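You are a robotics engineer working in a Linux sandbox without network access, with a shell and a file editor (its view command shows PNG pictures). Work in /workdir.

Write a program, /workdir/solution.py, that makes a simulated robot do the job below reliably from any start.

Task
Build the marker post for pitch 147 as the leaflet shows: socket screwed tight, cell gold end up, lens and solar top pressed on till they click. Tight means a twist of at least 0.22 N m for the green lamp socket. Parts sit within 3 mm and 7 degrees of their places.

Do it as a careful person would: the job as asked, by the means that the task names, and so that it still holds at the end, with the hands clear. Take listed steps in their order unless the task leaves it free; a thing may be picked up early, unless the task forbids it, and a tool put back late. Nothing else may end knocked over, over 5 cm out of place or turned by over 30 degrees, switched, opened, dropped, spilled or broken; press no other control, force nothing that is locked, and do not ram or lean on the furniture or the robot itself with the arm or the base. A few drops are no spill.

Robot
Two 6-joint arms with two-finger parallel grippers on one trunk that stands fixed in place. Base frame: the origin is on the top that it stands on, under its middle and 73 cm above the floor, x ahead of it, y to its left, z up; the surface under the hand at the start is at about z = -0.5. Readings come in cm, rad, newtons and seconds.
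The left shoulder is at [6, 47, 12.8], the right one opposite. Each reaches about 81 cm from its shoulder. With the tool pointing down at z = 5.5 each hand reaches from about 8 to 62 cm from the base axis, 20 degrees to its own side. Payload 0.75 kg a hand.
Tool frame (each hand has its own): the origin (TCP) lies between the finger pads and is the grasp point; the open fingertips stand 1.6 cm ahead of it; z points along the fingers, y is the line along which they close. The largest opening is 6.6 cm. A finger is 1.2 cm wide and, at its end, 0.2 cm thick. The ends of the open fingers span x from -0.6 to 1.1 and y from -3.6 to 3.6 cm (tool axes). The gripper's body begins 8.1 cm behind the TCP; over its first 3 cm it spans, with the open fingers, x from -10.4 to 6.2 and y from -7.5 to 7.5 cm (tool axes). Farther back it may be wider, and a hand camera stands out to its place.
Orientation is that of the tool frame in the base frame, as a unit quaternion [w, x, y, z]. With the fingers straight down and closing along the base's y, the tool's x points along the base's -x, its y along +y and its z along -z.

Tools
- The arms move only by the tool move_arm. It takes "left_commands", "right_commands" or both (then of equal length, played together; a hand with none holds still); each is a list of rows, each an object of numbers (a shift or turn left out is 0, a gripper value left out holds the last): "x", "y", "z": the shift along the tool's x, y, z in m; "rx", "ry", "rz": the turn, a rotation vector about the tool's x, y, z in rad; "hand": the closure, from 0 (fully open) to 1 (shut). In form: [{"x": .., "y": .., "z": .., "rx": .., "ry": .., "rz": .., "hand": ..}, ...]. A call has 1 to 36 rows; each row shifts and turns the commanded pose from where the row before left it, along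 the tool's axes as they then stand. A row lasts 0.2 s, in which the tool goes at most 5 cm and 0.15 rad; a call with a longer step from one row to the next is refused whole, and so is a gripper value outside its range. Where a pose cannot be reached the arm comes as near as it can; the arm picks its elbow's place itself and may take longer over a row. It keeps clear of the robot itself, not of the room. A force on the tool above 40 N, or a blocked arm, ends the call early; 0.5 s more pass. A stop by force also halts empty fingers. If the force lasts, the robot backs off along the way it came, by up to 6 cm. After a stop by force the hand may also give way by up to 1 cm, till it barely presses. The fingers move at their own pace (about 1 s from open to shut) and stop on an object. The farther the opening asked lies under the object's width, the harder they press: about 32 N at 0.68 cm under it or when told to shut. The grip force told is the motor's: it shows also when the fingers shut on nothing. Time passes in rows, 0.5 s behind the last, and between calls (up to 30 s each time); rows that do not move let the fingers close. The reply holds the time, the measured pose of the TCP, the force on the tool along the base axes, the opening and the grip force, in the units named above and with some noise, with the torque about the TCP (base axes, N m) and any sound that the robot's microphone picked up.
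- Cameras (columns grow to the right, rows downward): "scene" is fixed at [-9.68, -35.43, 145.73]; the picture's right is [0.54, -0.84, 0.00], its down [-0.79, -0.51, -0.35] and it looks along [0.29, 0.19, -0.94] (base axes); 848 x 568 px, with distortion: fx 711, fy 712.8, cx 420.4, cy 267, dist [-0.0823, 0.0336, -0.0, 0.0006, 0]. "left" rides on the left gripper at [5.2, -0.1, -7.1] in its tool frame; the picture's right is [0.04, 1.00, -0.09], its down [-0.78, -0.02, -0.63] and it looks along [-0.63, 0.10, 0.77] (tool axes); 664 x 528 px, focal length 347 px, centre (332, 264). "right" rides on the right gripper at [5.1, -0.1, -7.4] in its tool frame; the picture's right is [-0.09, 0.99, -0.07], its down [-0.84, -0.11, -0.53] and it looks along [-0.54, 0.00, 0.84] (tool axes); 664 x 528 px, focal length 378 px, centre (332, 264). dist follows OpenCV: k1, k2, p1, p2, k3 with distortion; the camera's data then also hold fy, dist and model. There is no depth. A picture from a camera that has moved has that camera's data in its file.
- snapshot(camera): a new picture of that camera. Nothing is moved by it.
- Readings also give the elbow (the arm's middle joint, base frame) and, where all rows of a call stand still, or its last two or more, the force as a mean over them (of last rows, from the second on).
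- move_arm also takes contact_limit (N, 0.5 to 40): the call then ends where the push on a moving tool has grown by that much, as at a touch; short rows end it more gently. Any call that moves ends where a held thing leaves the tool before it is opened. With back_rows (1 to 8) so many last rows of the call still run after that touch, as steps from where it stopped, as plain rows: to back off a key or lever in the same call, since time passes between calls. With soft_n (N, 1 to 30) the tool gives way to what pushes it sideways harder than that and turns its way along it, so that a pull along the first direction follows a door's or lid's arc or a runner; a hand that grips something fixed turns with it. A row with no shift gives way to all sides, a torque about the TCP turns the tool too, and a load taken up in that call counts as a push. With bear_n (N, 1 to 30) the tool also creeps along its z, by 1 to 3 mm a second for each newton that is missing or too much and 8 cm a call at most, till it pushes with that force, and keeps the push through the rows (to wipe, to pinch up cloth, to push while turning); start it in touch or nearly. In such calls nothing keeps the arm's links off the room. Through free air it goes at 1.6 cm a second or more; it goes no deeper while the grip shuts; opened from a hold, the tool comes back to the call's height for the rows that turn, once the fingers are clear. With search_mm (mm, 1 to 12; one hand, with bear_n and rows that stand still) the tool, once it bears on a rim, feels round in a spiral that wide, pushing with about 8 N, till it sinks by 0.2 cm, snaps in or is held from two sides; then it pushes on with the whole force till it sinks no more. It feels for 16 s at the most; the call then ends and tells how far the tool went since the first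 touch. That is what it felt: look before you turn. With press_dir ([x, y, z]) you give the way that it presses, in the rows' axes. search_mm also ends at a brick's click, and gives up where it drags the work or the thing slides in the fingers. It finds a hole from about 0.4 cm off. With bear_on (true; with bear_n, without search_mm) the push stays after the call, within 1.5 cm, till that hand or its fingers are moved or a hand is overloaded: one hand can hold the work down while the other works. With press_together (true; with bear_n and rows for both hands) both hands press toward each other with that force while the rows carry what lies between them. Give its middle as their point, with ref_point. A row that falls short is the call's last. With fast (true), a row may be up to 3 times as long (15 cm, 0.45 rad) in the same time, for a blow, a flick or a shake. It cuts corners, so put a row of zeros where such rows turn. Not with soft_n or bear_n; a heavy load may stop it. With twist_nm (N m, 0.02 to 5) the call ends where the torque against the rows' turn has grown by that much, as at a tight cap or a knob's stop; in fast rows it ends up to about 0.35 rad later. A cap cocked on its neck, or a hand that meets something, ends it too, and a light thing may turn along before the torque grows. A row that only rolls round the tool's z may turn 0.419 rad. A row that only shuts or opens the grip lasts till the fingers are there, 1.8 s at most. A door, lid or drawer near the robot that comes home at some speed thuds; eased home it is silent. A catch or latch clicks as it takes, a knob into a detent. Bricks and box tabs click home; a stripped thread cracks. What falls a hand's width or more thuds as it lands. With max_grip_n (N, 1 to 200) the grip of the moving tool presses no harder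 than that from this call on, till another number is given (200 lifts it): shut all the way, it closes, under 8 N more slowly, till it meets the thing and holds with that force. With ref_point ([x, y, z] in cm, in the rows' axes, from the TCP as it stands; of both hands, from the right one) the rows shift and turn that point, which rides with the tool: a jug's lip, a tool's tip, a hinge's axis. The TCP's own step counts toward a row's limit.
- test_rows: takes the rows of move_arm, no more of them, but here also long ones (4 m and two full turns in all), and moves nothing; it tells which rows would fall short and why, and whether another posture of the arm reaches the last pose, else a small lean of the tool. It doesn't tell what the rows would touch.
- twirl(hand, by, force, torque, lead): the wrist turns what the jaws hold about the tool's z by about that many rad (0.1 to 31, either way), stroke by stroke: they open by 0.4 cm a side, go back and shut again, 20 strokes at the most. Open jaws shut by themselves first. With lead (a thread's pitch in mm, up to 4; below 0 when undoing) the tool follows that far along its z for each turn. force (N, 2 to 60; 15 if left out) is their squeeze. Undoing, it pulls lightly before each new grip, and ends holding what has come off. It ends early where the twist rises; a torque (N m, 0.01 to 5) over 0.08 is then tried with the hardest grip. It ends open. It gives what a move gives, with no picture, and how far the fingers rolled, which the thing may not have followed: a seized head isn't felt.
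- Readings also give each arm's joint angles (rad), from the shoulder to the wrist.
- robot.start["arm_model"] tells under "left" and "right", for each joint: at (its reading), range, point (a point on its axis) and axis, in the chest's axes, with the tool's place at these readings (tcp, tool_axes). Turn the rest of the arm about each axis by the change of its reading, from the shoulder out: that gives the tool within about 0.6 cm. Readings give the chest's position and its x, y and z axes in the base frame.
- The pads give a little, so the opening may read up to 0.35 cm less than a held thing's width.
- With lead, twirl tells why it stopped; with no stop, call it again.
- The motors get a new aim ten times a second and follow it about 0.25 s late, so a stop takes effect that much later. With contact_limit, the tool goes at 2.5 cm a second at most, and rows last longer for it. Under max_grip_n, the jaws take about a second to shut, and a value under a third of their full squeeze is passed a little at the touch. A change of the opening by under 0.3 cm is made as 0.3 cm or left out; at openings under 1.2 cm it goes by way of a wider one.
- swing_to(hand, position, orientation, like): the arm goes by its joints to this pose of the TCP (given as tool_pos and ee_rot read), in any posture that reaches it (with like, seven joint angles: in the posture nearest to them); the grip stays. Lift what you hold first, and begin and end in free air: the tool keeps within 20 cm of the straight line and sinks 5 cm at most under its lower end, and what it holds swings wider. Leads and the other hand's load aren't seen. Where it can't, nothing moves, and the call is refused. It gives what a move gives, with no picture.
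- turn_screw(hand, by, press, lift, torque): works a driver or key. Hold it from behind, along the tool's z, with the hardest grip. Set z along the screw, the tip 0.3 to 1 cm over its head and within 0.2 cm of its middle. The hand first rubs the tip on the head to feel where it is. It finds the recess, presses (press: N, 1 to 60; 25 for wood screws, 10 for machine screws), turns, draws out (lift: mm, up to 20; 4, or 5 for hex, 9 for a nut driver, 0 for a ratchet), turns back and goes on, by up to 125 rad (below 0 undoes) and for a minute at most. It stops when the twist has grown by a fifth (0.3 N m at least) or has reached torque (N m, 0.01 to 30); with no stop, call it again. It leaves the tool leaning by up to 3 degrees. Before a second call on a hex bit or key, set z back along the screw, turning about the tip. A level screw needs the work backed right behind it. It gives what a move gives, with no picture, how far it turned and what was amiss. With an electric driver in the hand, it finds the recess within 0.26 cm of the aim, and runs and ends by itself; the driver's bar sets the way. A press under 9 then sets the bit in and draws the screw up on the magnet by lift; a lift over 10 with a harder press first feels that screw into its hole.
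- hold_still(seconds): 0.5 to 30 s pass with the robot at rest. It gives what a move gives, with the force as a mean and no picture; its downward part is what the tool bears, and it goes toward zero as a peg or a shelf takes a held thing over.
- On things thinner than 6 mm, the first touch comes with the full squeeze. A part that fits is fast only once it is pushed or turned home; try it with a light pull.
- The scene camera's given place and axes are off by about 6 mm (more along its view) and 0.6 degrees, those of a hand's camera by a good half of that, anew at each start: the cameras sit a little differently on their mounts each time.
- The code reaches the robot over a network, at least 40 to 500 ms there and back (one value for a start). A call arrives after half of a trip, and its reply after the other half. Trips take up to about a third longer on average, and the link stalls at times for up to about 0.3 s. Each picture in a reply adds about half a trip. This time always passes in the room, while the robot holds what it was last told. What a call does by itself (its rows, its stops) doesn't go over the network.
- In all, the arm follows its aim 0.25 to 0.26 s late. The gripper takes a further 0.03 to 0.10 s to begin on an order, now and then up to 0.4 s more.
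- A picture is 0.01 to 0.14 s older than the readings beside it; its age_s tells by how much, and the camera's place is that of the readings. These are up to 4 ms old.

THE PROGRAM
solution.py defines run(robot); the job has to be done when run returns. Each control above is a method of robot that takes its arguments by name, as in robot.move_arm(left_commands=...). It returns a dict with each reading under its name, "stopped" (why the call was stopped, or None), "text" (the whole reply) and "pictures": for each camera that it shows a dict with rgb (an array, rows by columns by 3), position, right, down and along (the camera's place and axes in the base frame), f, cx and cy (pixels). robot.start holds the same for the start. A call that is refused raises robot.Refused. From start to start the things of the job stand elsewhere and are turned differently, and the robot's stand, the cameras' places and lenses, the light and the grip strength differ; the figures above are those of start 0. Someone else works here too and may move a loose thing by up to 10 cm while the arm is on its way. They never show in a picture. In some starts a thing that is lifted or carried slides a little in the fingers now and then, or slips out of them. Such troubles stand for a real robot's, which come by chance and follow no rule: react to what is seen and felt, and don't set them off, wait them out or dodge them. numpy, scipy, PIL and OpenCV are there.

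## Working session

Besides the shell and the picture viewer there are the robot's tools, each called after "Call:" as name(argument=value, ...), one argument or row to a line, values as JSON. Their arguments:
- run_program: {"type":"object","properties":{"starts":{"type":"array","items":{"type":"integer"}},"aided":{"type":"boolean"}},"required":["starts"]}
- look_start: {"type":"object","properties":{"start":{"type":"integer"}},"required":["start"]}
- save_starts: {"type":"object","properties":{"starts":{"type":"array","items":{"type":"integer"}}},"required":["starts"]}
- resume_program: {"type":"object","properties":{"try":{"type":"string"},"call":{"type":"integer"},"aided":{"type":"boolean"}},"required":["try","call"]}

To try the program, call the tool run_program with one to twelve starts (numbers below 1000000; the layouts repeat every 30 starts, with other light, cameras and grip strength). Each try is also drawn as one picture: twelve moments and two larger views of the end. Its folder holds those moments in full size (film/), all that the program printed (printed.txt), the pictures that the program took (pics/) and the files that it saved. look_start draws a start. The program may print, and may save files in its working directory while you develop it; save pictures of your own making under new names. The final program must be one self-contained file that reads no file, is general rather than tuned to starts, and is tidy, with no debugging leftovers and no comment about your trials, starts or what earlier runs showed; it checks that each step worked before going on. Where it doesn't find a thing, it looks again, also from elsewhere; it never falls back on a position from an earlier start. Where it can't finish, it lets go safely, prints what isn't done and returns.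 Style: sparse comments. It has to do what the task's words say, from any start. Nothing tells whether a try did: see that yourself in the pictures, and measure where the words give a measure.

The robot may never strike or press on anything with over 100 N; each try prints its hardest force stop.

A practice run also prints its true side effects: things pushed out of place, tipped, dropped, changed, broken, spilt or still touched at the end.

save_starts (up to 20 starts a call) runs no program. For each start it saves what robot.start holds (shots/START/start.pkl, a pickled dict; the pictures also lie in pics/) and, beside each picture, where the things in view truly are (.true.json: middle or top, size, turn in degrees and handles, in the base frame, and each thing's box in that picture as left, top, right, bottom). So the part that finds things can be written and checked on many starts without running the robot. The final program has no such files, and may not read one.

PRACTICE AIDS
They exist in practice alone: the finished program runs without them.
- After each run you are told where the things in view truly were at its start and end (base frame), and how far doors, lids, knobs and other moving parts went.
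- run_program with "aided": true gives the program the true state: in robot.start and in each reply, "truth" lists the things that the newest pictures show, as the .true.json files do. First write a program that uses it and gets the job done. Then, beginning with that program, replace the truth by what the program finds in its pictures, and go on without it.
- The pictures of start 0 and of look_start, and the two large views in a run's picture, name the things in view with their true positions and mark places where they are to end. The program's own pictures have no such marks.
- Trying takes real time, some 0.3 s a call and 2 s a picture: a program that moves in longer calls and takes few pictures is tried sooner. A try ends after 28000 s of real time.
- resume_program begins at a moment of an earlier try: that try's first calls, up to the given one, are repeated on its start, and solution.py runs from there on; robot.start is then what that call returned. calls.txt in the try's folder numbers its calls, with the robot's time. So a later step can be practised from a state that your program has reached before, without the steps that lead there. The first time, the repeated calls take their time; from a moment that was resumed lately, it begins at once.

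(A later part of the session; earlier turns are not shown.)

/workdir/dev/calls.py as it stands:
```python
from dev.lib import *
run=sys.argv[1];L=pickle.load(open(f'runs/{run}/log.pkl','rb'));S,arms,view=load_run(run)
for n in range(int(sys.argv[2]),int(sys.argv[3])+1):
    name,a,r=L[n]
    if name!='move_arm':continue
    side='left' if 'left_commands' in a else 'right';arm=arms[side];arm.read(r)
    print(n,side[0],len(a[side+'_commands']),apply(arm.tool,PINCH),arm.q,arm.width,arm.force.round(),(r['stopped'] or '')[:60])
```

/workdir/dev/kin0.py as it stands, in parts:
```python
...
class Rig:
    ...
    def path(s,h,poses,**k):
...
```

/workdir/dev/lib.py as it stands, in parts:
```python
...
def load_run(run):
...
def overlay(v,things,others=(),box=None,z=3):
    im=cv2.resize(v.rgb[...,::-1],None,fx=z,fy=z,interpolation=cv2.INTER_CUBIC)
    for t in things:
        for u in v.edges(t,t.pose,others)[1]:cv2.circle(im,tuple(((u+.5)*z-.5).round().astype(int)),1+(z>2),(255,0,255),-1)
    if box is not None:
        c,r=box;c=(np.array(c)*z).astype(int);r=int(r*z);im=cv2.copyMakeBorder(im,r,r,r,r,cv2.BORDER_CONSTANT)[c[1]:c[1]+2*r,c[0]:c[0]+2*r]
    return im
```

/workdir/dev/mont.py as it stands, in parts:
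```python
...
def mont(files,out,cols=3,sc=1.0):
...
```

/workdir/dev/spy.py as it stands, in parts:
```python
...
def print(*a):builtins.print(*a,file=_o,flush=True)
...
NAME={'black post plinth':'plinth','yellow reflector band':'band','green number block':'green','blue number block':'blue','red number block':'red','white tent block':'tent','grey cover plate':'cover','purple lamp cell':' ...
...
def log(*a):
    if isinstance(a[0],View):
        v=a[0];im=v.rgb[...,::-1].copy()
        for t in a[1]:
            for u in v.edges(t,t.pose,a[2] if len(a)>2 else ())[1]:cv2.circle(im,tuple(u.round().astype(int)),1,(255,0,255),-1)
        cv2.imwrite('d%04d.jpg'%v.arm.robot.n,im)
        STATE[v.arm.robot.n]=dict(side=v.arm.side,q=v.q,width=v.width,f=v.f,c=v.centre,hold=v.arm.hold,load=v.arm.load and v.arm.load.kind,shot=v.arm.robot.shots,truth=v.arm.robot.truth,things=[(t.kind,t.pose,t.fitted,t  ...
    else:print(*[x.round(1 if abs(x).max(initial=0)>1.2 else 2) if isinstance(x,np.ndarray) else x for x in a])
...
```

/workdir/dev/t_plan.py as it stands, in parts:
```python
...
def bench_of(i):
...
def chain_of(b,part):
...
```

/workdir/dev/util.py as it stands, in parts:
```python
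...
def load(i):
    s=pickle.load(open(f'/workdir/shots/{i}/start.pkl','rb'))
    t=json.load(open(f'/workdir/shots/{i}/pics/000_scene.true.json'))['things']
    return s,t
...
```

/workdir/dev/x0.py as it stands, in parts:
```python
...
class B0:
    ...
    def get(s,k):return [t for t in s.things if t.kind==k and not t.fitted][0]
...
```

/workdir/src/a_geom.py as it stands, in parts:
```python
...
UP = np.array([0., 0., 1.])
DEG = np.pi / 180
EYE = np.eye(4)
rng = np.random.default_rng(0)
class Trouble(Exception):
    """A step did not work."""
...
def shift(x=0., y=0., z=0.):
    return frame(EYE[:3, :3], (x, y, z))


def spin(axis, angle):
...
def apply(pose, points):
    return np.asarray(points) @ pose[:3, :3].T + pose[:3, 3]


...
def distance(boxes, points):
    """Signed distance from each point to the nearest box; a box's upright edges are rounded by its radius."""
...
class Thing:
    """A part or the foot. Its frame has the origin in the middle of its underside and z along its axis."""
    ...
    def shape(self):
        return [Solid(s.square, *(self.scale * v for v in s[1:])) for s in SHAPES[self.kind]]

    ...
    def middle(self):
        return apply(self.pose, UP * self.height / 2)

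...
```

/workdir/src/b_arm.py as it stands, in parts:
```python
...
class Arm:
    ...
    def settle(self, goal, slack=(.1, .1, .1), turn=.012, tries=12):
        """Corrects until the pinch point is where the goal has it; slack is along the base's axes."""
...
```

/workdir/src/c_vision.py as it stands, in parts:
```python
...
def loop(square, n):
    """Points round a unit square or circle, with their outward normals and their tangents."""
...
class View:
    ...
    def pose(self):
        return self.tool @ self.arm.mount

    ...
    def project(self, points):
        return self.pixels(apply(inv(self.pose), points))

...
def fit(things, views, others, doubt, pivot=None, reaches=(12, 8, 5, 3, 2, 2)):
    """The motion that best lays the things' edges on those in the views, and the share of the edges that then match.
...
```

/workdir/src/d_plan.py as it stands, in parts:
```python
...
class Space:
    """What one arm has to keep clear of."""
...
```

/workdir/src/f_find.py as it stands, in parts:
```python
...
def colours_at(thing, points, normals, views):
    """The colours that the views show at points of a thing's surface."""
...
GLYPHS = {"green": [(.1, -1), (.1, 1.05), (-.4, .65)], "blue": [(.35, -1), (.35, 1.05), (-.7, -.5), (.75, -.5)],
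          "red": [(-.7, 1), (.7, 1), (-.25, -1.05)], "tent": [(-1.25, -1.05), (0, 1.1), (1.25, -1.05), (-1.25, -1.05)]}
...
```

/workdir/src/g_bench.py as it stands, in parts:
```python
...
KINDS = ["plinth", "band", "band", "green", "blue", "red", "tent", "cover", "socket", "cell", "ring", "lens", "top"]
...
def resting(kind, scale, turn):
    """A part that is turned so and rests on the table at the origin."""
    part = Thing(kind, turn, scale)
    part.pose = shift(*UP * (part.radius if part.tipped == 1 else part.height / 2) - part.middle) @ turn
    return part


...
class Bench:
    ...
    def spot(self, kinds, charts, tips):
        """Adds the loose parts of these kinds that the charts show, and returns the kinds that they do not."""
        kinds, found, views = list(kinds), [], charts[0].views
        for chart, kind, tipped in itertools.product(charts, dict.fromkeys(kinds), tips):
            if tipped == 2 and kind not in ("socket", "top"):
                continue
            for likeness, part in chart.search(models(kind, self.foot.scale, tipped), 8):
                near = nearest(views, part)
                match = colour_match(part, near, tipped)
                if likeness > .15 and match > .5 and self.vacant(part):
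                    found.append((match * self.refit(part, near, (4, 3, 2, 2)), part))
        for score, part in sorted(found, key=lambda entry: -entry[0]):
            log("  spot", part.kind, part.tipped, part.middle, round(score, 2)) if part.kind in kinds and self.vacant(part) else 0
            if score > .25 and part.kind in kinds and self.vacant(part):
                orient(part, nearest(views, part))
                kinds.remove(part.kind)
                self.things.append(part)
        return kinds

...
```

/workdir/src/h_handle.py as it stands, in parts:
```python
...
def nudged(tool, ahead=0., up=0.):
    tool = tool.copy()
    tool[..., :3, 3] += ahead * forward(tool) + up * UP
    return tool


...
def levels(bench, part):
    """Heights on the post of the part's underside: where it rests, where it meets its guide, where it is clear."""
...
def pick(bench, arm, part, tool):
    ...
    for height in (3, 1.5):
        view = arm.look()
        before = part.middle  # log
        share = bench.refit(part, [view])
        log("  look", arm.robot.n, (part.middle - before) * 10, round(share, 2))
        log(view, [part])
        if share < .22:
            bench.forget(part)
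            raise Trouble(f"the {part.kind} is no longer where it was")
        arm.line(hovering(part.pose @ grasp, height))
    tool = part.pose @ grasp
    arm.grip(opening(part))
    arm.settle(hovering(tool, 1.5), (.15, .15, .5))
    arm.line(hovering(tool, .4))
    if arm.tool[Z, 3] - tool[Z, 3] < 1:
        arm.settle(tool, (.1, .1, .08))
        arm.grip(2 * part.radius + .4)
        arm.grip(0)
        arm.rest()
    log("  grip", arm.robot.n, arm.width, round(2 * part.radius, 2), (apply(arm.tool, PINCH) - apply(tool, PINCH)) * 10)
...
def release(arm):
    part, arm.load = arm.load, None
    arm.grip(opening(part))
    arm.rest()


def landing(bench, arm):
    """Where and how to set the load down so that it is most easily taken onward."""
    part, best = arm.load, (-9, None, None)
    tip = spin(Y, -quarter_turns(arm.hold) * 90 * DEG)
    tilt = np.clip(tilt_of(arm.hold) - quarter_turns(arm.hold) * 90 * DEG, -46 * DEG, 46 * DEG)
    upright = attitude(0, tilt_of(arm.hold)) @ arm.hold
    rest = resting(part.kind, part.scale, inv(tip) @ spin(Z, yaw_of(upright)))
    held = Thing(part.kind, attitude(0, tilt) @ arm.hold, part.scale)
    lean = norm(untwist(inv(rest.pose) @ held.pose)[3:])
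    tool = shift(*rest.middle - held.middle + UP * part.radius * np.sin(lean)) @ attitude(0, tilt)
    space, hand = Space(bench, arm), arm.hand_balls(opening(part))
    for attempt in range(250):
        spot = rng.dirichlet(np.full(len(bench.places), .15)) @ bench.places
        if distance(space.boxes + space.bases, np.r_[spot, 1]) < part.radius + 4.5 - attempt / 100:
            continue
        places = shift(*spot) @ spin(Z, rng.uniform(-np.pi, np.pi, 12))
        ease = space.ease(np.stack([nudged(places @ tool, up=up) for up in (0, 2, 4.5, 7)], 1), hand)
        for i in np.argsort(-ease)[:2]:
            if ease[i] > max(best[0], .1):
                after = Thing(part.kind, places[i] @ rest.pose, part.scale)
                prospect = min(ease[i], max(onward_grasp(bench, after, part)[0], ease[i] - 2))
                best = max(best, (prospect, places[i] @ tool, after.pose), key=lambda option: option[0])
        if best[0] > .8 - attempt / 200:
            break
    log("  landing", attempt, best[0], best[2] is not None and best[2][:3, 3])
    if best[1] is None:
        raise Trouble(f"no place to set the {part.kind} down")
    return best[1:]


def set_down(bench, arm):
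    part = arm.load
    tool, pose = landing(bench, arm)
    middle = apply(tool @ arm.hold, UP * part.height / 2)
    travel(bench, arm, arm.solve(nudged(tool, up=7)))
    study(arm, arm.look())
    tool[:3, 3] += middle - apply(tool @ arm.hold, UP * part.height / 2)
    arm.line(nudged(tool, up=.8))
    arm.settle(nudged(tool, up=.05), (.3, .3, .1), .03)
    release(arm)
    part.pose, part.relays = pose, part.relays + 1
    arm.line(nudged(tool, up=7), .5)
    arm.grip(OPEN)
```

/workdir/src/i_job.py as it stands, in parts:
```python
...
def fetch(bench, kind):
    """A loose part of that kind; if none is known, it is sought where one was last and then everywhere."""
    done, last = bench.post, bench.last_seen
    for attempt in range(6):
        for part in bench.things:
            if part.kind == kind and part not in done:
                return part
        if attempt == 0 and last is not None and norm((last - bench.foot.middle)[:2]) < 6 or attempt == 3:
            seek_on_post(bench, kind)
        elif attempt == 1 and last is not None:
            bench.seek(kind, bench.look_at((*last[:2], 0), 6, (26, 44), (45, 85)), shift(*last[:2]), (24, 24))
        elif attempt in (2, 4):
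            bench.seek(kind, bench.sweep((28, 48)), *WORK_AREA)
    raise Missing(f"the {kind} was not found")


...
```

```bash
cd /workdir; awk '/^DROP cell 157/{f=1} /^FAIL/{if(f){print;exit}} f' runs/022_start74/out.txt | cut -c1-330; echo; awk '/^DROP cell 159/{f=1} /^FAIL/{if(f){print;exit}} f' runs/022_start76/out.txt | cut -c1-330; echo; awk '/^DROP cell 857/{f=1} f' runs/022_start72/out.txt | cut -c1-300; echo;  awk '/^DROP band 948/{f=1} /^DONE/{if(f){print;exit}} f' runs/022_start77/out.txt | cut -c1-250; echo; awk '/^DROP cover/{f=1} /^DONE/{if(f){print;exit}} f' runs/022_start64/out.txt | cut -c1-250
```

```text
DROP cell 157 -28 [([51.2, -5.6, 6.1], 28), ([53.7, -3.9, 0.0], 90)]
  spot cell 1 [53.3 -4.7  0.9] 0.3
  orient cell 0.049
cell 183 [53.3 -4.7  0.9] 1 onward 0.48 right
 grasp 0.48 right 48
  look 186 [0.01 0.33 0.04] 0.57
  look 189 [-0.35 -0.69  0.05] 0.28
  grip 199 1.68 1.8 [0.1 1.  1.3]
  study 202 [ 0.07  0.02 -0.46  0.02 -0.16  0.02] 0.25 0.22 1.68
  landing 15 1.0 [ 41.1 -23.6   0. ]
  study 205 [-0.01  0.   -0.03 -0.01 -0.09 -0.01] 0.26 0.26 1.68
cell 226 [ 41.1 -23.6   2.5] 0 onward 1.0 right
 grasp 1.0 right -40
  look 230 [2.4 4.2 0. ] 0.23
  look 233 [-0.86 -0.97  0.07] 0.22
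  grip 245 1.72 1.8 [ 0.75  0.28 -1.  ]
  study 248 [-0.3  0.1 -3.  -0.  -2.   0. ] 0.41 0.25 1.72
  landing 0 1.0 [ 48.4 -24.1   0. ]
  study 252 [-6.2 -0.  -2.7 -0.   5.6  0. ] 0.41 0.35 1.72
   >> 266 move_arm right hand out of reach, approached as far as the arm can: row 1 (row 1: the arm can't take that pose from this posture; short by 0.0 cm and 0.052 rad)
Trying again: the right arm stopped: out of reach.
cell 270 [ 48.7 -24.3  10.1] 0 onward 0.98 right
 grasp 0.98 right -40
  look 274 [-2.8  1.1 -0. ] 0.07
Trying again: the cell is no longer where it was.
  spot cell 1 [41.8 -4.4  4.5] 0.13
  spot cell 1 [42.5 -8.8  4.5] 0.11
  spot cell 0 [36.5 -7.8  6.1] 0.11
  spot cell 1 [ 41.7 -14.7   4.5] 0.1
  spot cell 1 [36.3 -0.1  4.5] 0.1
  spot cell 0 [ 54.9 -37.3   2.5] 0.09
  spot cell 1 [ 33.1 -14.1   4.5] 0.06
  spot cell 0 [ 31.7 -65.4   2.5] 0.14
  spot cell 1 [ 42.8 -14.6   4.5] 0.11
  spot cell 0 [ 32.7 -74.5   2.5] 0.11
  spot cell 0 [ 47.6 -65.4   2.5] 0.11
  spot cell 1 [ 42.9 -11.7   4.5] 0.1
  spot cell 0 [ 25.8 -71.9   2.5] 0.1
  spot cell 1 [41.5 -1.8  4.5] 0.09
  spot cell 1 [41.8 -4.5  4.5] 0.09
  spot cell 0 [68.2 45.6  2.5] 0.08
  spot cell 0 [63.6 43.5  2.5] 0.08
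  spot cell 1 [43.2 -8.9  4.5] 0.07
  spot cell 1 [41.4  4.   4.5] 0.06
  post 431 [ 0.14 -0.04 -0.11] 0.1 0.53
  on post cell 0.13 0.21 2.1
  spot cell 0 [48.6 58.1  2.5] 0.13
  spot cell 0 [62.1 38.2  2.5] 0.11
  spot cell 0 [ 34.2 -74.2   2.5] 0.1
  spot cell 1 [ 42.8 -10.8   4.5] 0.09
  spot cell 0 [64.4 12.6  2.5] 0.07
  spot cell 1 [41.9 -4.1  4.5] 0.07
  spot cell 0 [56.1 50.2  2.5] 0.07
  spot cell 1 [27.7  2.6  4.5] 0.06
  spot cell 1 [40.2  4.9  4.5] 0.05
  spot cell 1 [36.2  3.2  4.5] 0.05
FAIL cell 389 the cell was not found [([48.2, -23.6, 1.6], 180)]

DROP cell 159 -19 [([20.5, -41.4, 6.5], 19), ([18.5, -39.4, 0.3], 90)]
  spot cell 1 [ 18.6 -39.3   0.9] 0.5
  orient cell 0.214
cell 191 [ 18.6 -39.3   0.9] 1 onward -9 None
 grasp 0.17 right 132
   >> 193 move_arm right hand out of reach, approached as far as the arm can: row 15 (row 15: the arm would meet the robot's body; short by 0.2 cm and 0.07 rad)
   >> 194 move_arm right hand out of reach, approached as far as the arm can: row 2 (row 2: the arm would meet the robot's body; short by 0.1 cm and 0.052 rad)
   >> 195 move_arm right hand out of reach, approached as far as the arm can: row 2 (row 2: the arm would meet the robot's body; short by 0.1 cm and 0.052 rad)
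Trying again: the right arm cannot get there.
cell 201 [ 18.6 -39.3   0.9] 1 onward -9 None
 grasp -0.52 right -130
  look 204 [-0.09  0.07  0.04] 0.59
   >> 205 move_arm right hand out of reach, approached as far as the arm can: row 4 (row 4: the arm would meet the robot's body; short by 0.8 cm and 0.0 rad)
Trying again: the right arm stopped: out of reach.
cell 211 [ 18.6 -39.3   0.9] 1 onward -9 None
 grasp -1.43 right 132
FAIL cell 52 the cell is out of reach [([18.5, -39.4, 0.3], 90)]

DROP cell 857 -50 []
  spot cell 1 [41.4 -5.7  0.9] 0.48
  orient cell 0.155
cell 884 [41.4 -5.7  0.9] 1 onward -9 None
 grasp -1.13 right 95
FAIL cell 27 the cell is out of reach []
END calls 884 shots 155 cpu 92 wall 1356

DROP band 948 32 [([16.3, 11.3, 4.9], 31), ([16.7, 14.2, 0.5], 0)]
band 952 [52.8 -9.   0.5] 0 onward 0.29 left
 grasp 0.29 left 45
  look 957 [ 3.8  1.4 -0.1] 0.6
  look 960 [ 0.38  0.   -0.13] 0.56
  grip 969 4.72 4.84 [ 1.2  1.2 -1.3]
  study 972 [ 0.43 -0.06  0.64  0.19  1.13  0.14] 0.5 0.48 4.72
  landing 84 0.5633205826058862 [16.1 14.5  0. ]
  study 976 [-1.8 -0.2  1.1  0.4 -3.8 -0.2] 0.57 0.56 4.72
   >> 985 move_arm stops so far: 1, the hardest at 43 N
   >> 985 move_arm stopped in row 1 (left hand): the force on the tool passed its limit at 43 N (the readings are from after the stop); the commanded pose is now the measured one
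Trying again: the left arm stopped: stopped in row 1 (left hand): the force on the tool passed its limit at 43 N (the readings are from after the stop); the commanded pose is now the measured one.
   >> 986 hold_still stops so far: 1, the hardest at 43 N
   >> 987 move_arm stops so far: 1, the hardest at 43 N
  landing 71 0.4807593380457108 [14.8  8.5  0. ]
   >> 988 move_arm stops so far: 1, the hardest at 43 N
   >> 989 move_arm stops so far: 1, the hardest at 43 N
   >> 990 hold_still stops so far: 1, the hardest at 43 N
  study 991 [-0.7  0.2  3.  -0.2 -0.2 -0.1] 0.64 0.64 4.72
   >> 992 move_arm stops so far: 1, the hardest at 43 N
   >> 993 move_arm stops so far: 1, the hardest at 43 N
   >> 994 move_arm stops so far: 1, the hardest at 43 N
   >> 995 move_arm stops so far: 1, the hardest at 43 N
   >> 996 move_arm stops so far: 1, the hardest at 43 N
   >> 997 move_arm stops so far: 1, the hardest at 43 N
   >> 998 move_arm stops so far: 1, the hardest at 43 N
   >> 999 move_arm stops so far: 1, the hardest at 43 N
   >> 1000 move_arm stops so far: 1, the hardest at 43 N
   >> 1001 hold_still stops so far: 1, the hardest at 43 N
   >> 1002 move_arm stops so far: 1, the hardest at 43 N
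   >> 1003 move_arm stops so far: 1, the hardest at 43 N
   >> 1004 move_arm stops so far: 1, the hardest at 43 N
   >> 1005 hold_still stops so far: 1, the hardest at 43 N
   >> 1006 move_arm stops so far: 1, the hardest at 43 N
band 1006 [14.8  8.5  0.6] 0 onward 0.48 left
 grasp 0.48 left 42
   >> 1007 move_arm stops so far: 1, the hardest at 43 N
   >> 1008 hold_still stops so far: 1, the hardest at 43 N
  look 1009 [-0.26 -0.48 -0.04] 0.68
   >> 1010 move_arm stops so far: 1, the hardest at 43 N
   >> 1011 hold_still stops so far: 1, the hardest at 43 N
  look 1012 [-0.21  0.22 -0.11] 0.66
   >> 1013 move_arm stops so far: 1, the hardest at 43 N
   >> 1014 move_arm stops so far: 1, the hardest at 43 N
   >> 1015 move_arm stops so far: 1, the hardest at 43 N
   >> 1016 move_arm stops so far: 1, the hardest at 43 N
   >> 1017 move_arm stops so far: 1, the hardest at 43 N
   >> 1018 move_arm stops so far: 1, the hardest at 43 N
   >> 1019 move_arm stops so far: 1, the hardest at 43 N
   >> 1020 move_arm stops so far: 1, the hardest at 43 N
   >> 1021 move_arm stops so far: 1, the hardest at 43 N
   >> 1022 move_arm stops so far: 1, the hardest at 43 N
   >> 1023 move_arm stops so far: 1, the hardest at 43 N
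   >> 1024 move_arm stops so far: 1, the hardest at 43 N
   >> 1025 hold_still stops so far: 1, the hardest at 43 N
  grip 1025 4.72 4.84 [-0.07 -0.32  0.55]
   >> 1026 move_arm stops so far: 1, the hardest at 43 N
   >> 1027 hold_still stops so far: 1, the hardest at 43 N
  study 1028 [-0.4  0.   0.9  0.1  1.9  0. ] 0.59 0.59 4.72
  landing 111 0.4807593380457123 [15.7  7.5  0. ]
   >> 1029 move_arm stops so far: 1, the hardest at 43 N
   >> 1030 move_arm stops so far: 1, the hardest at 43 N
   >> 1031 hold_still stops so far: 1, the hardest at 43 N
  study 1032 [ 1.4 -0.4  2.8 -0.5  1.1 -0.5] 0.59 0.58 4.72
   >> 1033 move_arm stops so far: 1, the hardest at 43 N
   >> 1034 move_arm stops so far: 1, the hardest at 43 N
   >> 1035 move_arm stops so far: 1, the hardest at 43 N
   >> 1036 hold_still stops so far: 1, the hardest at 43 N
   >> 1037 move_arm stops so far: 1, the hardest at 43 N
   >> 1038 move_arm stops so far: 1, the hardest at 43 N
   >> 1039 move_arm stops so far: 1, the hardest at 43 N
   >> 1040 move_arm stops so far: 1, the hardest at 43 N
   >> 1041 hold_still stops so far: 1, the hardest at 43 N
DONE band 94 [([16.2, 8.0, 0.5], 0), ([17.4, 15.2, 0.5], 0)]

DROP cover 749 62 [([27.0, -36.3, 4.0], 62), ([26.0, -39.0, -0.2], 0)]
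  spot cover 0 [ 26.3 -39.1   0.5] 0.58
cover 775 [ 26.3 -39.1   0.5] 0 onward 0.95 right
 grasp 0.95 right 45
  look 779 [-0.03  0.45 -0.03] 0.68
  look 782 [ 0.07 -0.18  0.07] 0.62
  grip 789 5.73 5.84 [-0.98 -0.23 -0.75]
  study 792 [ 0.09 -0.31  0.27  0.16  0.16  0.09] 0.53 0.52 5.73
  landing 249 -9 False
Trying again: no place to set the cover down.
  landing 249 -9 False
Trying again: no place to set the cover down.
  landing 249 -9 False
Trying again: no place to set the cover down.
  landing 249 -9 False
Trying again: no place to set the cover down.
  landing 111 0.94764012244017 [ 27.  -34.7   0. ]
  study 812 [ 0.36  0.28 -1.02  0.42 -0.7   0.23] 0.51 0.5 5.73
cover 819 [ 27.  -34.7   0.5] 0 onward 0.95 right
 grasp 0.95 right 45
  look 823 [ 0.54  0.09 -0.08] 0.69
  look 826 [-0.15 -0.02 -0.08] 0.65
  grip 833 5.73 5.84 [ 0.26  0.23 -0.7 ]
  study 836 [ 0.45 -0.08 -0.02  0.42  0.66  0.09] 0.47 0.45 5.73
  landing 242 0.9476401224401702 [31.1 -9.   0. ]
  study 840 [-0.09  0.06  0.17 -0.28 -0.47 -0.46] 0.59 0.57 5.73
DONE cover 101 [([30.8, -9.0, -0.2], 0)]
```

```bash
cd /workdir && python3 dev/calls.py 022_start74 250 267; grep -A12 "^DROP ring" runs/022_start64/out.txt | grep -E "look|study"; grep -B5 "^DROP ring" runs/022_start64/out.txt | grep -E "look|study";  awk '/^DROP lens/{f=1} /^DONE/{if(f){print;exit}} f' runs/022_start76/out.txt | cut -c1-150; grep -B5 "^DROP lens" runs/022_start76/out.txt
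```

```text
250 r 11 [ 48.62 -24.31  10.11] [ 0.78  0.45  1.5  -0.72  1.27  1.86] 1.72 [-1. -3. -1.] 
253 r 7 [ 48.43 -24.2    3.32] [ 0.78  0.56  1.57 -0.77  1.15  1.99] 1.72 [-0.  0.  3.] 
254 r 1 [ 48.61 -24.12   3.3 ] [ 0.79  0.56  1.57 -0.78  1.14  2.  ] 1.72 [-2. -0. 11.] 
255 r 1 [ 48.62 -24.1    3.29] [ 0.79  0.56  1.57 -0.78  1.14  2.  ] 1.72 [-4. -1. 14.] 
256 r 1 [ 48.64 -24.09   3.28] [ 0.79  0.56  1.57 -0.79  1.14  2.  ] 1.72 [-2.  0. 17.] 
257 r 1 [ 48.65 -24.08   3.28] [ 0.79  0.56  1.57 -0.79  1.14  2.  ] 1.72 [-2. -0. 18.] 
258 r 1 [ 48.66 -24.08   3.28] [ 0.78  0.56  1.58 -0.78  1.13  2.  ] 1.72 [-3. -0. 18.] 
259 r 1 [ 48.67 -24.08   3.28] [ 0.78  0.56  1.58 -0.78  1.13  2.  ] 1.72 [-2. -3. 18.] 
260 r 1 [ 48.67 -24.09   3.28] [ 0.78  0.56  1.58 -0.78  1.13  2.01] 1.72 [-4. -4. 19.] 
261 r 1 [ 48.67 -24.09   3.28] [ 0.78  0.56  1.58 -0.78  1.13  2.01] 1.72 [-3. -2. 19.] 
262 r 1 [ 48.68 -24.08   3.29] [ 0.78  0.56  1.58 -0.78  1.13  2.01] 1.72 [-4. -3. 21.] 
263 r 1 [ 48.69 -24.07   3.28] [ 0.78  0.56  1.58 -0.78  1.13  2.01] 1.72 [-4. -3. 21.] 
264 r 1 [ 48.69 -24.06   3.28] [ 0.78  0.56  1.58 -0.78  1.13  2.01] 1.72 [-3. -3. 23.] 
265 r 1 [ 48.7  -24.05   3.28] [ 0.78  0.56  1.58 -0.78  1.13  2.01] 1.72 [-3. -3. 23.] 
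266 r 3 [ 48.7  -24.06   3.3 ] [ 0.78  0.56  1.58 -0.78  1.13  2.01] 3.02 [-1.  1. -0.] 
  look 337 [-0.06 -0.21  0.03] 0.53
  look 340 [-0.4  -0.34 -0.05] 0.43
  study 351 [ 0.  -0.1  0.2  0.   2.1 -0. ] 0.61 0.61 2.98
  study 355 [ 0.15 -0.01 -0.22  0.01  0.44 -0.01] 0.68 0.68 2.98
  look 373 [-0.08  0.29 -0.06] 0.42
  look 376 [-0.11 -0.35 -0.18] 0.46
  look 289 [-0.43  0.48 -0.  ] 0.53
  look 292 [-0.13 -0.08 -0.02] 0.42
  study 302 [-0.1 -0.1  0.2  0.   2.7 -0. ] 0.6 0.6 2.96
DROP lens 574 -55 [([47.6, -49.0, 6.9], 54), ([46.4, -51.0, 1.9], 90)]
  spot lens 1 [ 46.6 -50.7   2.4] 0.55
lens 602 [ 46.6 -50.7   2.4] 1 onward 0.98 right
 grasp 0.98 right 48
  look 606 [0.26 0.04 0.04] 0.54
  look 609 [0.3  0.06 0.04] 0.57
  grip 617 4.72 4.87 [-0.58 -0.38 -0.96]
  study 620 [ 0.25  0.02  0.83 -0.01 -0.07 -0.02] 0.34 0.34 4.72
  landing 59 0.5935162060334523 [34.7 -0.1  0. ]
  study 624 [-1.4 -0.1  4.7 -0.   0.2 -0. ] 0.46 0.2 4.7
lens 634 [34.7 -0.1  2.6] 0 onward 0.96 right
 grasp 0.96 right -40
  look 638 [ 0.16 -0.78  0.16] 0.66
  look 641 [-0.21 -0.13  0.03] 0.8
  grip 649 4.76 4.87 [ 0.48  0.02 -0.38]
  study 652 [-0.24 -0.06 -0.03  0.04 -0.03 -0.03] 0.41 0.41 4.76
  landing 85 0.9599599974110068 [28.7  2.   0. ]
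  study 655 [ 0.01 -0.03 -0.03  0.04 -0.02 -0.04] 0.48 0.48 4.76
DONE lens 93 [([28.6, 1.5, 2.7], 180), ([28.7, 1.7, 2.0], 180)]
DONE socket 123 [([17.8, -3.7, 1.0], 0)]
  look 556 [0.2  0.04 0.04] 0.62
  look 559 [ 0.14  0.04 -0.06] 0.55
  grip 566 4.72 4.87 [-0.8  0.  -1.8]
  study 569 [-0.03 -0.06  0.08 -0.01 -0.17  0.01] 0.41 0.41 4.72
DROP lens 574 -55 [([47.6, -49.0, 6.9], 54), ([46.4, -51.0, 1.9], 90)]
```

```bash
cd /workdir && python3 - <<'E'
from dev.lib import *
ims=[]
for run,ns,k,r in(('022_start64',(302,351),'ring',80),('022_start76',(569,652),'lens',160),('022_start74',(233,248),'cell',110)):
    S,arms,view=load_run(run)
    for n in ns:
        v=view(n);ims.append(cv2.resize(overlay(v,[],box=(v.project(v.get(k).middle),r)),(500,500)))
mont([ims[i] for i in(0,2,4,1,3,5)],'/tmp/m.png',3,1)
E
```

```text
(no output)
```

View /tmp/m.png

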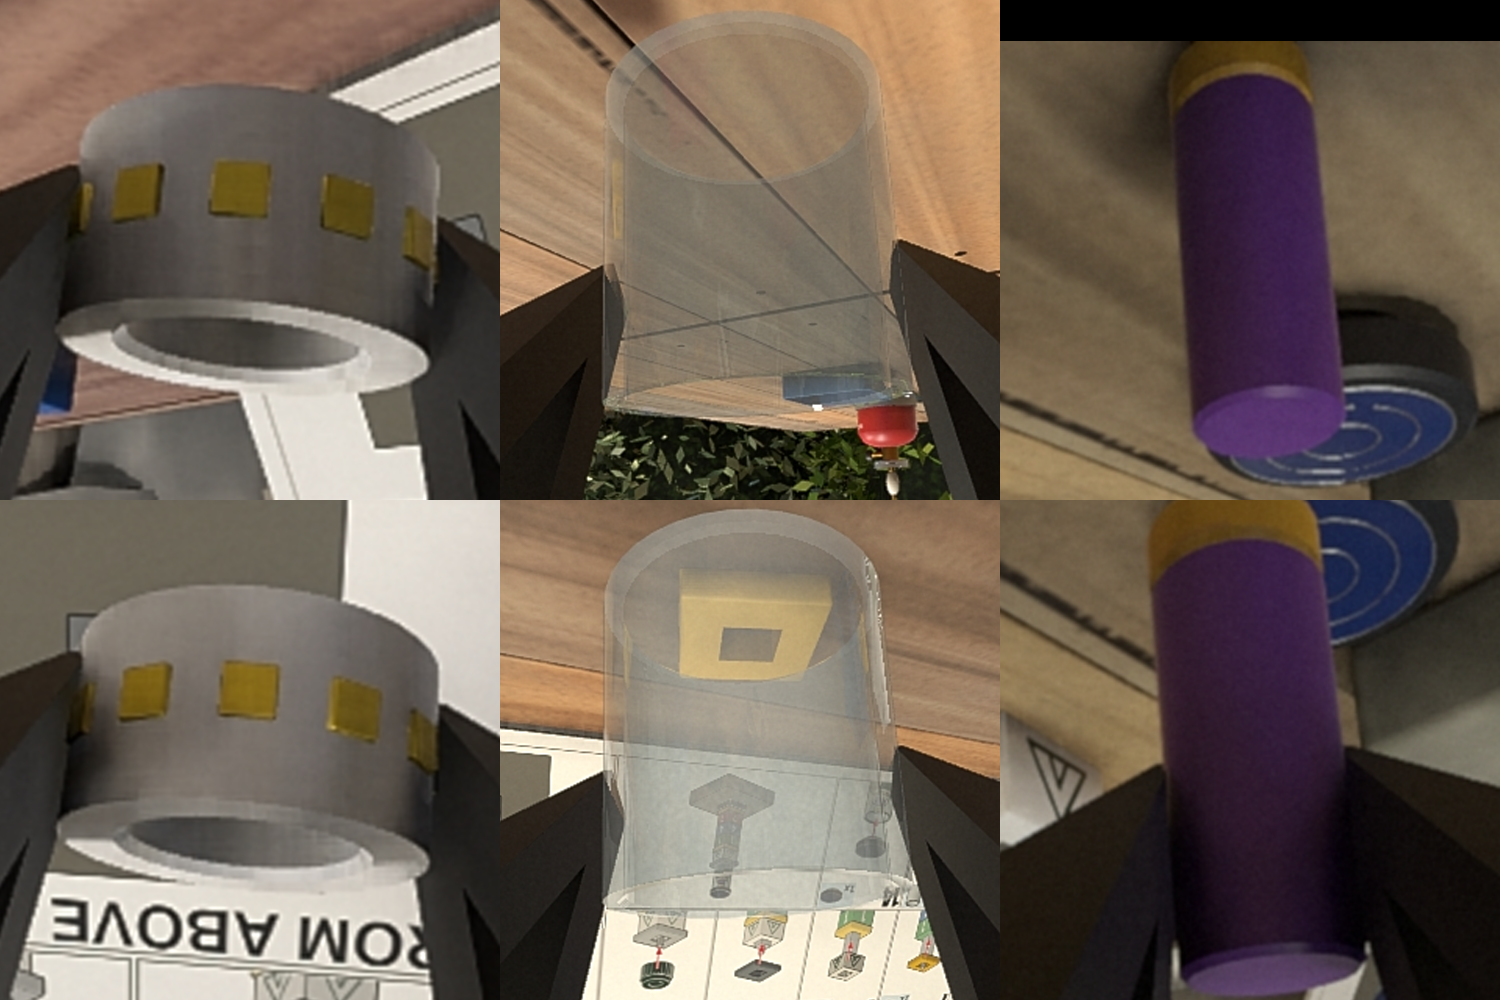

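```bash
cd /workdir && python3 - <<'E'
from dev.ed import *
put('orient','''
def reversed_part(part, length):
    """The part with the ends of its lowest piece of that length changed over."""
    return Thing(part.kind, part.pose @ shift(z=length) @ spin(X, np.pi), part.scale)


def orient(part, views):
    """Tells a block's ends apart by its glyph, and the cell's by its cap. True if the part's pose had to change."""
    if part.kind in GLYPHS:
        strokes = GLYPHS[part.kind]
        u, v = np.vstack([np.linspace(a, b, 10) for a, b in zip(strokes, strokes[1:])] * 4).T * part.scale
        _, normals, right = loop(True, len(u) // 4)
        points = normals * part.radius + right * u[:, None] + UP * (part.height / 2 + v[:, None])
        tint = np.full(3, -1 if part.kind == "tent" else 1)
    elif part.kind == "cell":
        normals = loop(False, 6)[0]
        points, tint = normals * part.radius + UP * .9 * part.height, [0, 1, -1]
    else:
        return False
    best = max(part, reversed_part(part, part.height),
               key=lambda way: np.log(colours_at(way, points, normals, views) + 10).mean(0) @ tint)
    if part.kind == "cell" and part.tipped == 1:
        best = max(best, reversed_part(best, part.shape[0].z1),
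                   key=lambda way: fit([way], views, [], [.1] * 3 + [.02] * 3, reaches=(4, 3, 2))[1])
    log("  orient", part.kind, best is not part)
    part.pose = best.pose
    return best is not part
''')
sub('g',('''kind not in ("socket", "top"):''','''kind not in ("socket", "cell", "top"):'''))
sub('h',('''            raise Trouble(f"the {part.kind} is no longer where it was")
''','''            raise Trouble(f"the {part.kind} is no longer where it was")
        if part.kind == "cell" and orient(part, [view]):
            raise Trouble("the cell is the other way round")
'''),
('''    for attempt in range(250):
        spot = rng.dirichlet(np.full(len(bench.places), .15)) @ bench.places
        if distance(space.boxes + space.bases, np.r_[spot, 1]) < part.radius + 4.5 - attempt / 100:''','''    for attempt in range(2000):
        spot = rng.dirichlet(np.full(len(bench.places), .1)) @ bench.places
        if distance(space.boxes + space.bases, np.r_[spot, 1]) < part.radius + max(4.5 - attempt / 100, 2):'''),
('''    arm.settle(nudged(tool, up=.05), (.3, .3, .1), .03)
    release(arm)
    part.pose, part.relays = pose, part.relays + 1
''','''    arm.settle(nudged(tool, up=.05), (.3, .3, .1), .03, 4)
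    part.pose, part.relays = pose, part.relays + 1
    release(arm)
'''))
sub('i',('''    """A loose part of that kind; if none is known, it is sought where one was last and then everywhere."""
    done, last = bench.post, bench.last_seen
    for attempt in range(6):
        for part in bench.things:
            if part.kind == kind and part not in done:
                return part
''','''    """A loose part of that kind; one that is lost is first sought where it was last and then everywhere."""
    done, last = bench.post, bench.last_seen
    for attempt in range(6):
        known = [part for part in bench.things if part.kind == kind]
        if len(known) == KINDS.count(kind):
            return [part for part in known if part not in done][-1]
'''))
E
cat dev/t_plan.py
```

```text
from dev.lib import *
import dev.lib as L
def bench_of(i):
    st,_=start_of(i);T={}
    for f in glob.glob(f'shots/{i}/pics/*.true.json'):
        for x in json.load(open(f))['things']:T[x['name'],round(x['centre'][0])]=x
    T=list(T.values());ft=[x for x in T if 'foot' in x['name']]
    if not ft:return None
    b=Bench(Fake(st));sc=(ft[0]['size'][0]+ft[0]['size'][2])/38.8
    b.things=sorted([Thing(NAME[x['name']],shift(*x['centre'][:2])@spin(Z,x['yaw']*DEG),sc) for x in T if x['name'] in NAME],key=lambda t:t.kind!='foot')
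    b.foot=b.things[0];b.foot.fitted=True;b.places=np.array([t.middle[:2] for t in b.things]);b.fixtures=[]
    for x in T:
        if x['name']=='leaflet':
            p=shift(*x['centre'][:2])@spin(Z,x['yaw']*DEG);b.fixtures=[Box(p@shift(y=7),(20,2.5,25),0),Box(p@shift(0,-1,12)@spin(X,60*DEG),(20,14.5,1.3),0),Box(p@shift(y=68),(200,50,200),0)]
    for a in b.arms:a.q=np.r_[PARK,0];a.errors[2]=.5
    return b
def chain_of(b,part):
    s=''
    for k in range(6):
        ease,arm,tool=onward_grasp(b,part,part)
        if ease<.1:ease,arm,tool=max(grasps(b,part,(-25,-10,-40,5,20,32,42),part),key=lambda o:o[0])
        hold=inv(tool)@part.pose;s+=f'{arm.side[0]}{ease:.1f}'.replace('0.','.')
        e,turn=best_turn(b,arm,part,hold)
        if e>-.1 and not quarter_turns(hold) and (part.square or tilt_of(hold)<-15*DEG):return s if k or min(e,ease)<.25 else '',k
        arm.load,arm.hold=part,hold
        try:part.pose=landing(b,arm)[1]
        except Trouble:s+='X'
        arm.load=None;s+='>'
    return s+'FAIL',k
if __name__=='__main__':
  for i in map(int,sys.argv[1:]):
    b=bench_of(i)
    if not b:continue
    out=[]
    for kind in ['plinth','band','green','blue','red','band','tent','cover','socket','cell','ring','lens','top']:
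        ps=[t for t in b.things if t.kind==kind and not t.fitted]
        if ps:
            part=ps[0];s,k=chain_of(b,part)
            if s and (k>1 or '-' in s or '.0' in s.replace('1.0','') or '.1' in s or '.2' in s):out.append(kind+':'+s)
        else:part=Thing(kind,EYE,b.foot.scale);b.things.append(part)
        part.pose=b.foot.pose@shift(z=levels(b,part)[0]);part.fitted=True
        if kind=='socket':out.append(f'stroke{len(stroke_for(b,part)[2])*3}')
    print(i,*out)
```

```bash
cd /workdir && cat > dev/moves.py <<'E'
from dev.lib import *
for run in sorted(glob.glob('runs/019*')+glob.glob('runs/02*')):
    if not os.path.exists(run+'/log.pkl'):continue
    L=pickle.load(open(run+'/log.pkl','rb'));seen={};done=False
    for n,(k,a,r) in enumerate(L):
        if k not in('snapshot','start'):continue
        T=r.get('truth') or []
        for t in T:
            if t['name'] not in NAME:continue
            c=np.array(t['centre']);kind=NAME[t['name']]
            if kind=='band':continue
            tips=min(norm(np.array(r[s+'_tool_pos'])-c) for s in('left','right'))
            held=any(r[s+'_grip_width']<6 for s in('left','right'))
            if kind in seen and not seen[kind][2] and norm(c-seen[kind][0])>1.5 and abs(c[2]-seen[kind][0][2])<.3:
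                gaps=sorted((round(norm((c-v[0])[:2]),1),kk) for kk,v in seen.items() if kk!=kind and not v[2])[:2]
                print(run[5:],n,kind,seen[kind][0][:2],'->',c[:2],round(norm(c-seen[kind][0]),1),'yaw',t['yaw']-seen[kind][1],[(float(a),b) for a,b in gaps])
            seen[kind]=c,t['yaw'],(kind in seen and (seen[kind][2] or abs(c[2]-seen[kind][0][2])>.3 and kind!='foot'))
E
python3 dev/moves.py
cat > dev/t_move.py <<'E'
from dev.t_plan import *
R=np.random.default_rng(1);N=0;bad=[]
for i in map(int,sys.argv[1:]):
    b=bench_of(i)
    if not b:continue
    for kind in ['plinth','band','green','blue','red','band','tent','cover','socket','cell','ring','lens','top']:
        ps=[t for t in b.things if t.kind==kind and not t.fitted]
        if ps:
            part=ps[0];p0=part.pose;sp=Space(b,b.arms[0],[part])
            for rep in range(2):
                while 1:
                    a=R.uniform(0,7);d=R.uniform(5,10)
                    part.pose=shift(d*np.cos(a),d*np.sin(a))@p0@spin(Z,R.uniform(-.5,.5))
                    if distance(sp.boxes+sp.bases,part.middle)>part.radius*(1.2 if part.square else 1)+1.5:break
                at=part.middle[:2];gap=distance(sp.boxes+sp.bases,part.middle)-part.radius
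                s,k=chain_of(b,part);N+=1
                if '-' in s or 'FAIL' in s or 'X' in s:print(i,kind,at.round(),round(float(gap),1),s,flush=True)
        else:part=Thing(kind,EYE,b.foot.scale);b.things.append(part)
        part.pose=b.foot.pose@shift(z=levels(b,part)[0]);part.fitted=True
print(N)
E
(timeout 550 python3 dev/t_move.py $(seq 0 14) > /tmp/a.txt 2>&1 &  timeout 550 python3 dev/t_move.py $(seq 15 29) > /tmp/b.txt 2>&1; wait; cat /tmp/a.txt /tmp/b.txt)
```

```text
6 tent [55.  5.] 7.2 l-.2
362
334Traceback (most recent call last):
  File "/workdir/dev/moves.py", line 12, in <module>
    tips=min(norm(np.array(r[s+'_tool_pos'])-c) for s in('left','right'))
  File "/workdir/dev/moves.py", line 12, in <genexpr>
    tips=min(norm(np.array(r[s+'_tool_pos'])-c) for s in('left','right'))
                           ~^^^^^^^^^^^^^^^
KeyError: 'left_tool_pos'
```

```bash
cd /workdir && sed -i '/tips=min/d;/held=any/d' dev/moves.py && python3 dev/moves.py; cat > dev/t_lie.py <<'E'
from dev.t_plan import *
R=np.random.default_rng(1);N=0;bad=[]
for i in map(int,sys.argv[1:]):
    b=bench_of(i)
    if not b:continue
    for kind in ['plinth','band','green','blue','red','band','tent','cover','socket','cell']:
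        ps=[t for t in b.things if t.kind==kind and not t.fitted]
        if ps:
            part=ps[0];p0=part.pose;sp=Space(b,b.arms[0],[part])
            for rep in range(6*(kind=='cell')):
                while 1:
                    a=R.uniform(0,7);d=R.uniform(3,6)
                    part.pose=shift(*p0[:2,3])@spin(Z,a)@shift(d)@resting('cell',part.scale,spin(Y,np.pi/2)).pose
                    if distance(sp.boxes+sp.bases,apply(part.pose,np.outer([0,2.5,5],UP))).min()>.9:break
                at=part.middle[:2];gap=distance(sp.boxes+sp.bases,part.middle)-part.radius
                s,k=chain_of(b,part);N+=1
                if '-' in s or 'FAIL' in s or 'X' in s:print(i,kind,at.round(),round(a/DEG),round(float(gap),1),s,flush=True)
        else:part=Thing(kind,EYE,b.foot.scale);b.things.append(part)
        part.pose=b.foot.pose@shift(z=levels(b,part)[0]);part.fitted=True
print(N)
E
(timeout 550 python3 dev/t_lie.py $(seq 0 14) > /tmp/a.txt 2>&1 &  timeout 550 python3 dev/t_lie.py $(seq 15 29) > /tmp/b.txt 2>&1; wait; cat /tmp/a.txt /tmp/b.txt)
```

```text
019_start12 609 foot [32.7  3.7] -> [28.1 -1.7] 7.1 yaw 7.0 [(17.4, 'cell'), (18.7, 'top')]
019_start12 624 foot [28.1 -1.7] -> [30.6 -5. ] 4.1 yaw 6.0 [(13.4, 'cell'), (14.8, 'top')]
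019_start2 318 blue [ 32.9 -22.3] -> [ 33.8 -12.8] 9.5 yaw -2.0 [(12.0, 'green'), (13.6, 'foot')]
019_start3 202 blue [33.6 10.4] -> [41.6 12. ] 8.2 yaw 4.0 [(9.8, 'green'), (14.9, 'red')]
019_start4 1061 foot [28.6  4.6] -> [26.9  2.2] 2.9 yaw 3.0 [(16.5, 'cell'), (22.5, 'lens')]
019_start6 400 blue [ 39.3 -25.4] -> [ 35.4 -20.5] 6.3 yaw -5.0 [(14.0, 'top'), (15.1, 'ring')]
019_start7 147 plinth [38.4 31.9] -> [37.9 38.1] 6.2 yaw 0.0 [(22.8, 'cover'), (25.6, 'blue')]
021_start0 238 green [ 53.1 -51.2] -> [ 59.1 -50.7] 6.0 yaw -7.0 [(28.1, 'top'), (32.6, 'socket')]
021_start7 427 red [37.9  2.3] -> [38.6  8.1] 5.8 yaw 5.0 [(7.2, 'cover'), (11.9, 'tent')]
022_start65 557 lens [18.1 21. ] -> [22.2 26.7] 7.0 yaw 0.0 [(13.0, 'blue'), (14.6, 'cover')]
9 cell [46.  4.] 218 6.3 r-.6>r1.0
11 cell [ 22. -22.] 317 0.1 r-1.7>r1.0
14 cell [54. -9.] 300 8.5 l-9.0>l1.0
84
16 cell [ 18. -37.] 122 0.8 r-.1
78
```

```bash
cd /workdir && ./mk && python3 - <<'E'
from dev.lib import *
# orient on logged cell looks: must never flip a right one
for run in sorted(glob.glob('runs/02[12]*')):
    run=run[5:];S,arms,view=load_run(run);out=[]
    for n,s in S['state'].items():
        shown=[t for t in s['things'] if t[3]]
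        if len(shown)==1 and shown[0][0]=='cell' and not s['load'] and not shown[0][2]:
            v=view(n);c=v.get('cell');out.append(f"{n}:{c.tipped}{'F' if orient(c,[v]) else '.'}")
    print(run,*out)
E
du -sh runs; df -h /workdir | tail -1
```

```text
021_start0 883:0. 886:0.
021_start1 956:0. 959:0.
021_start10 892:0. 895:0. 940:0. 943:0.
021_start11 931:0. 934:0.
021_start2 1086:0. 1089:0.
021_start24 931:0. 934:0.
021_start27 831:0. 834:0.
021_start3 1059:0. 1062:0.
021_start7 994:0. 997:0.
021_start8 885:0. 888:0.
022_start64 138:0. 141:0. 188:1. 191:1. 219:1. 222:1. 253:0. 256:0. 858:0. 861:0. 905:1. 908:1.
022_start65 144:0. 147:0. 192:1. 195:1. 223:1. 226:1F 255:0. 258:0. 742:0. 745:0. 787:1. 790:1. 817:1. 820:1.
022_start66 141:0. 144:0. 191:1. 194:1. 226:1. 229:1. 261:0. 264:0. 771:0. 774:0. 819:1. 822:1. 849:1. 852:1.
022_start69 136:0. 139:0. 191:1. 194:1. 224:1. 227:1. 261:0. 264:0. 892:0. 895:0. 944:1. 947:1.
022_start72 142:0. 145:0. 196:1. 199:1. 237:1. 240:1. 270:0. 273:0. 838:0. 841:0.
022_start73 140:0. 143:0. 191:1. 194:1. 226:1. 229:1F 257:0. 260:0. 844:0. 847:0. 896:1. 899:1. 943:1. 946:1.
022_start74 138:0. 141:0. 186:1. 189:1F 230:0. 233:0F 274:0.
022_start75 143:0. 146:0. 192:1. 195:1. 226:0. 229:0. 905:0. 908:0. 958:1. 961:1. 997:0. 1000:0.
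022_start76 140:0. 143:0. 204:1. 858:1.
022_start77 142:0. 145:0. 1192:1. 1195:1. 1240:1. 1243:1. 1272:1. 1275:1.
4.5G	runs
/dev/vda        252G  6.2G   75G   8% /
```

```bash
cd /workdir && python3 - <<'E'
from dev.ed import *
sub('h',('''if part.kind == "cell" and orient(part, [view]):
            raise Trouble("the cell is the other way round")''','''if part.kind == "cell" and part.tipped != 1 and orient(part, [view]):
            raise Trouble("the cell stands on its other end")'''))
E
./mk
```

```text
(no output)
```

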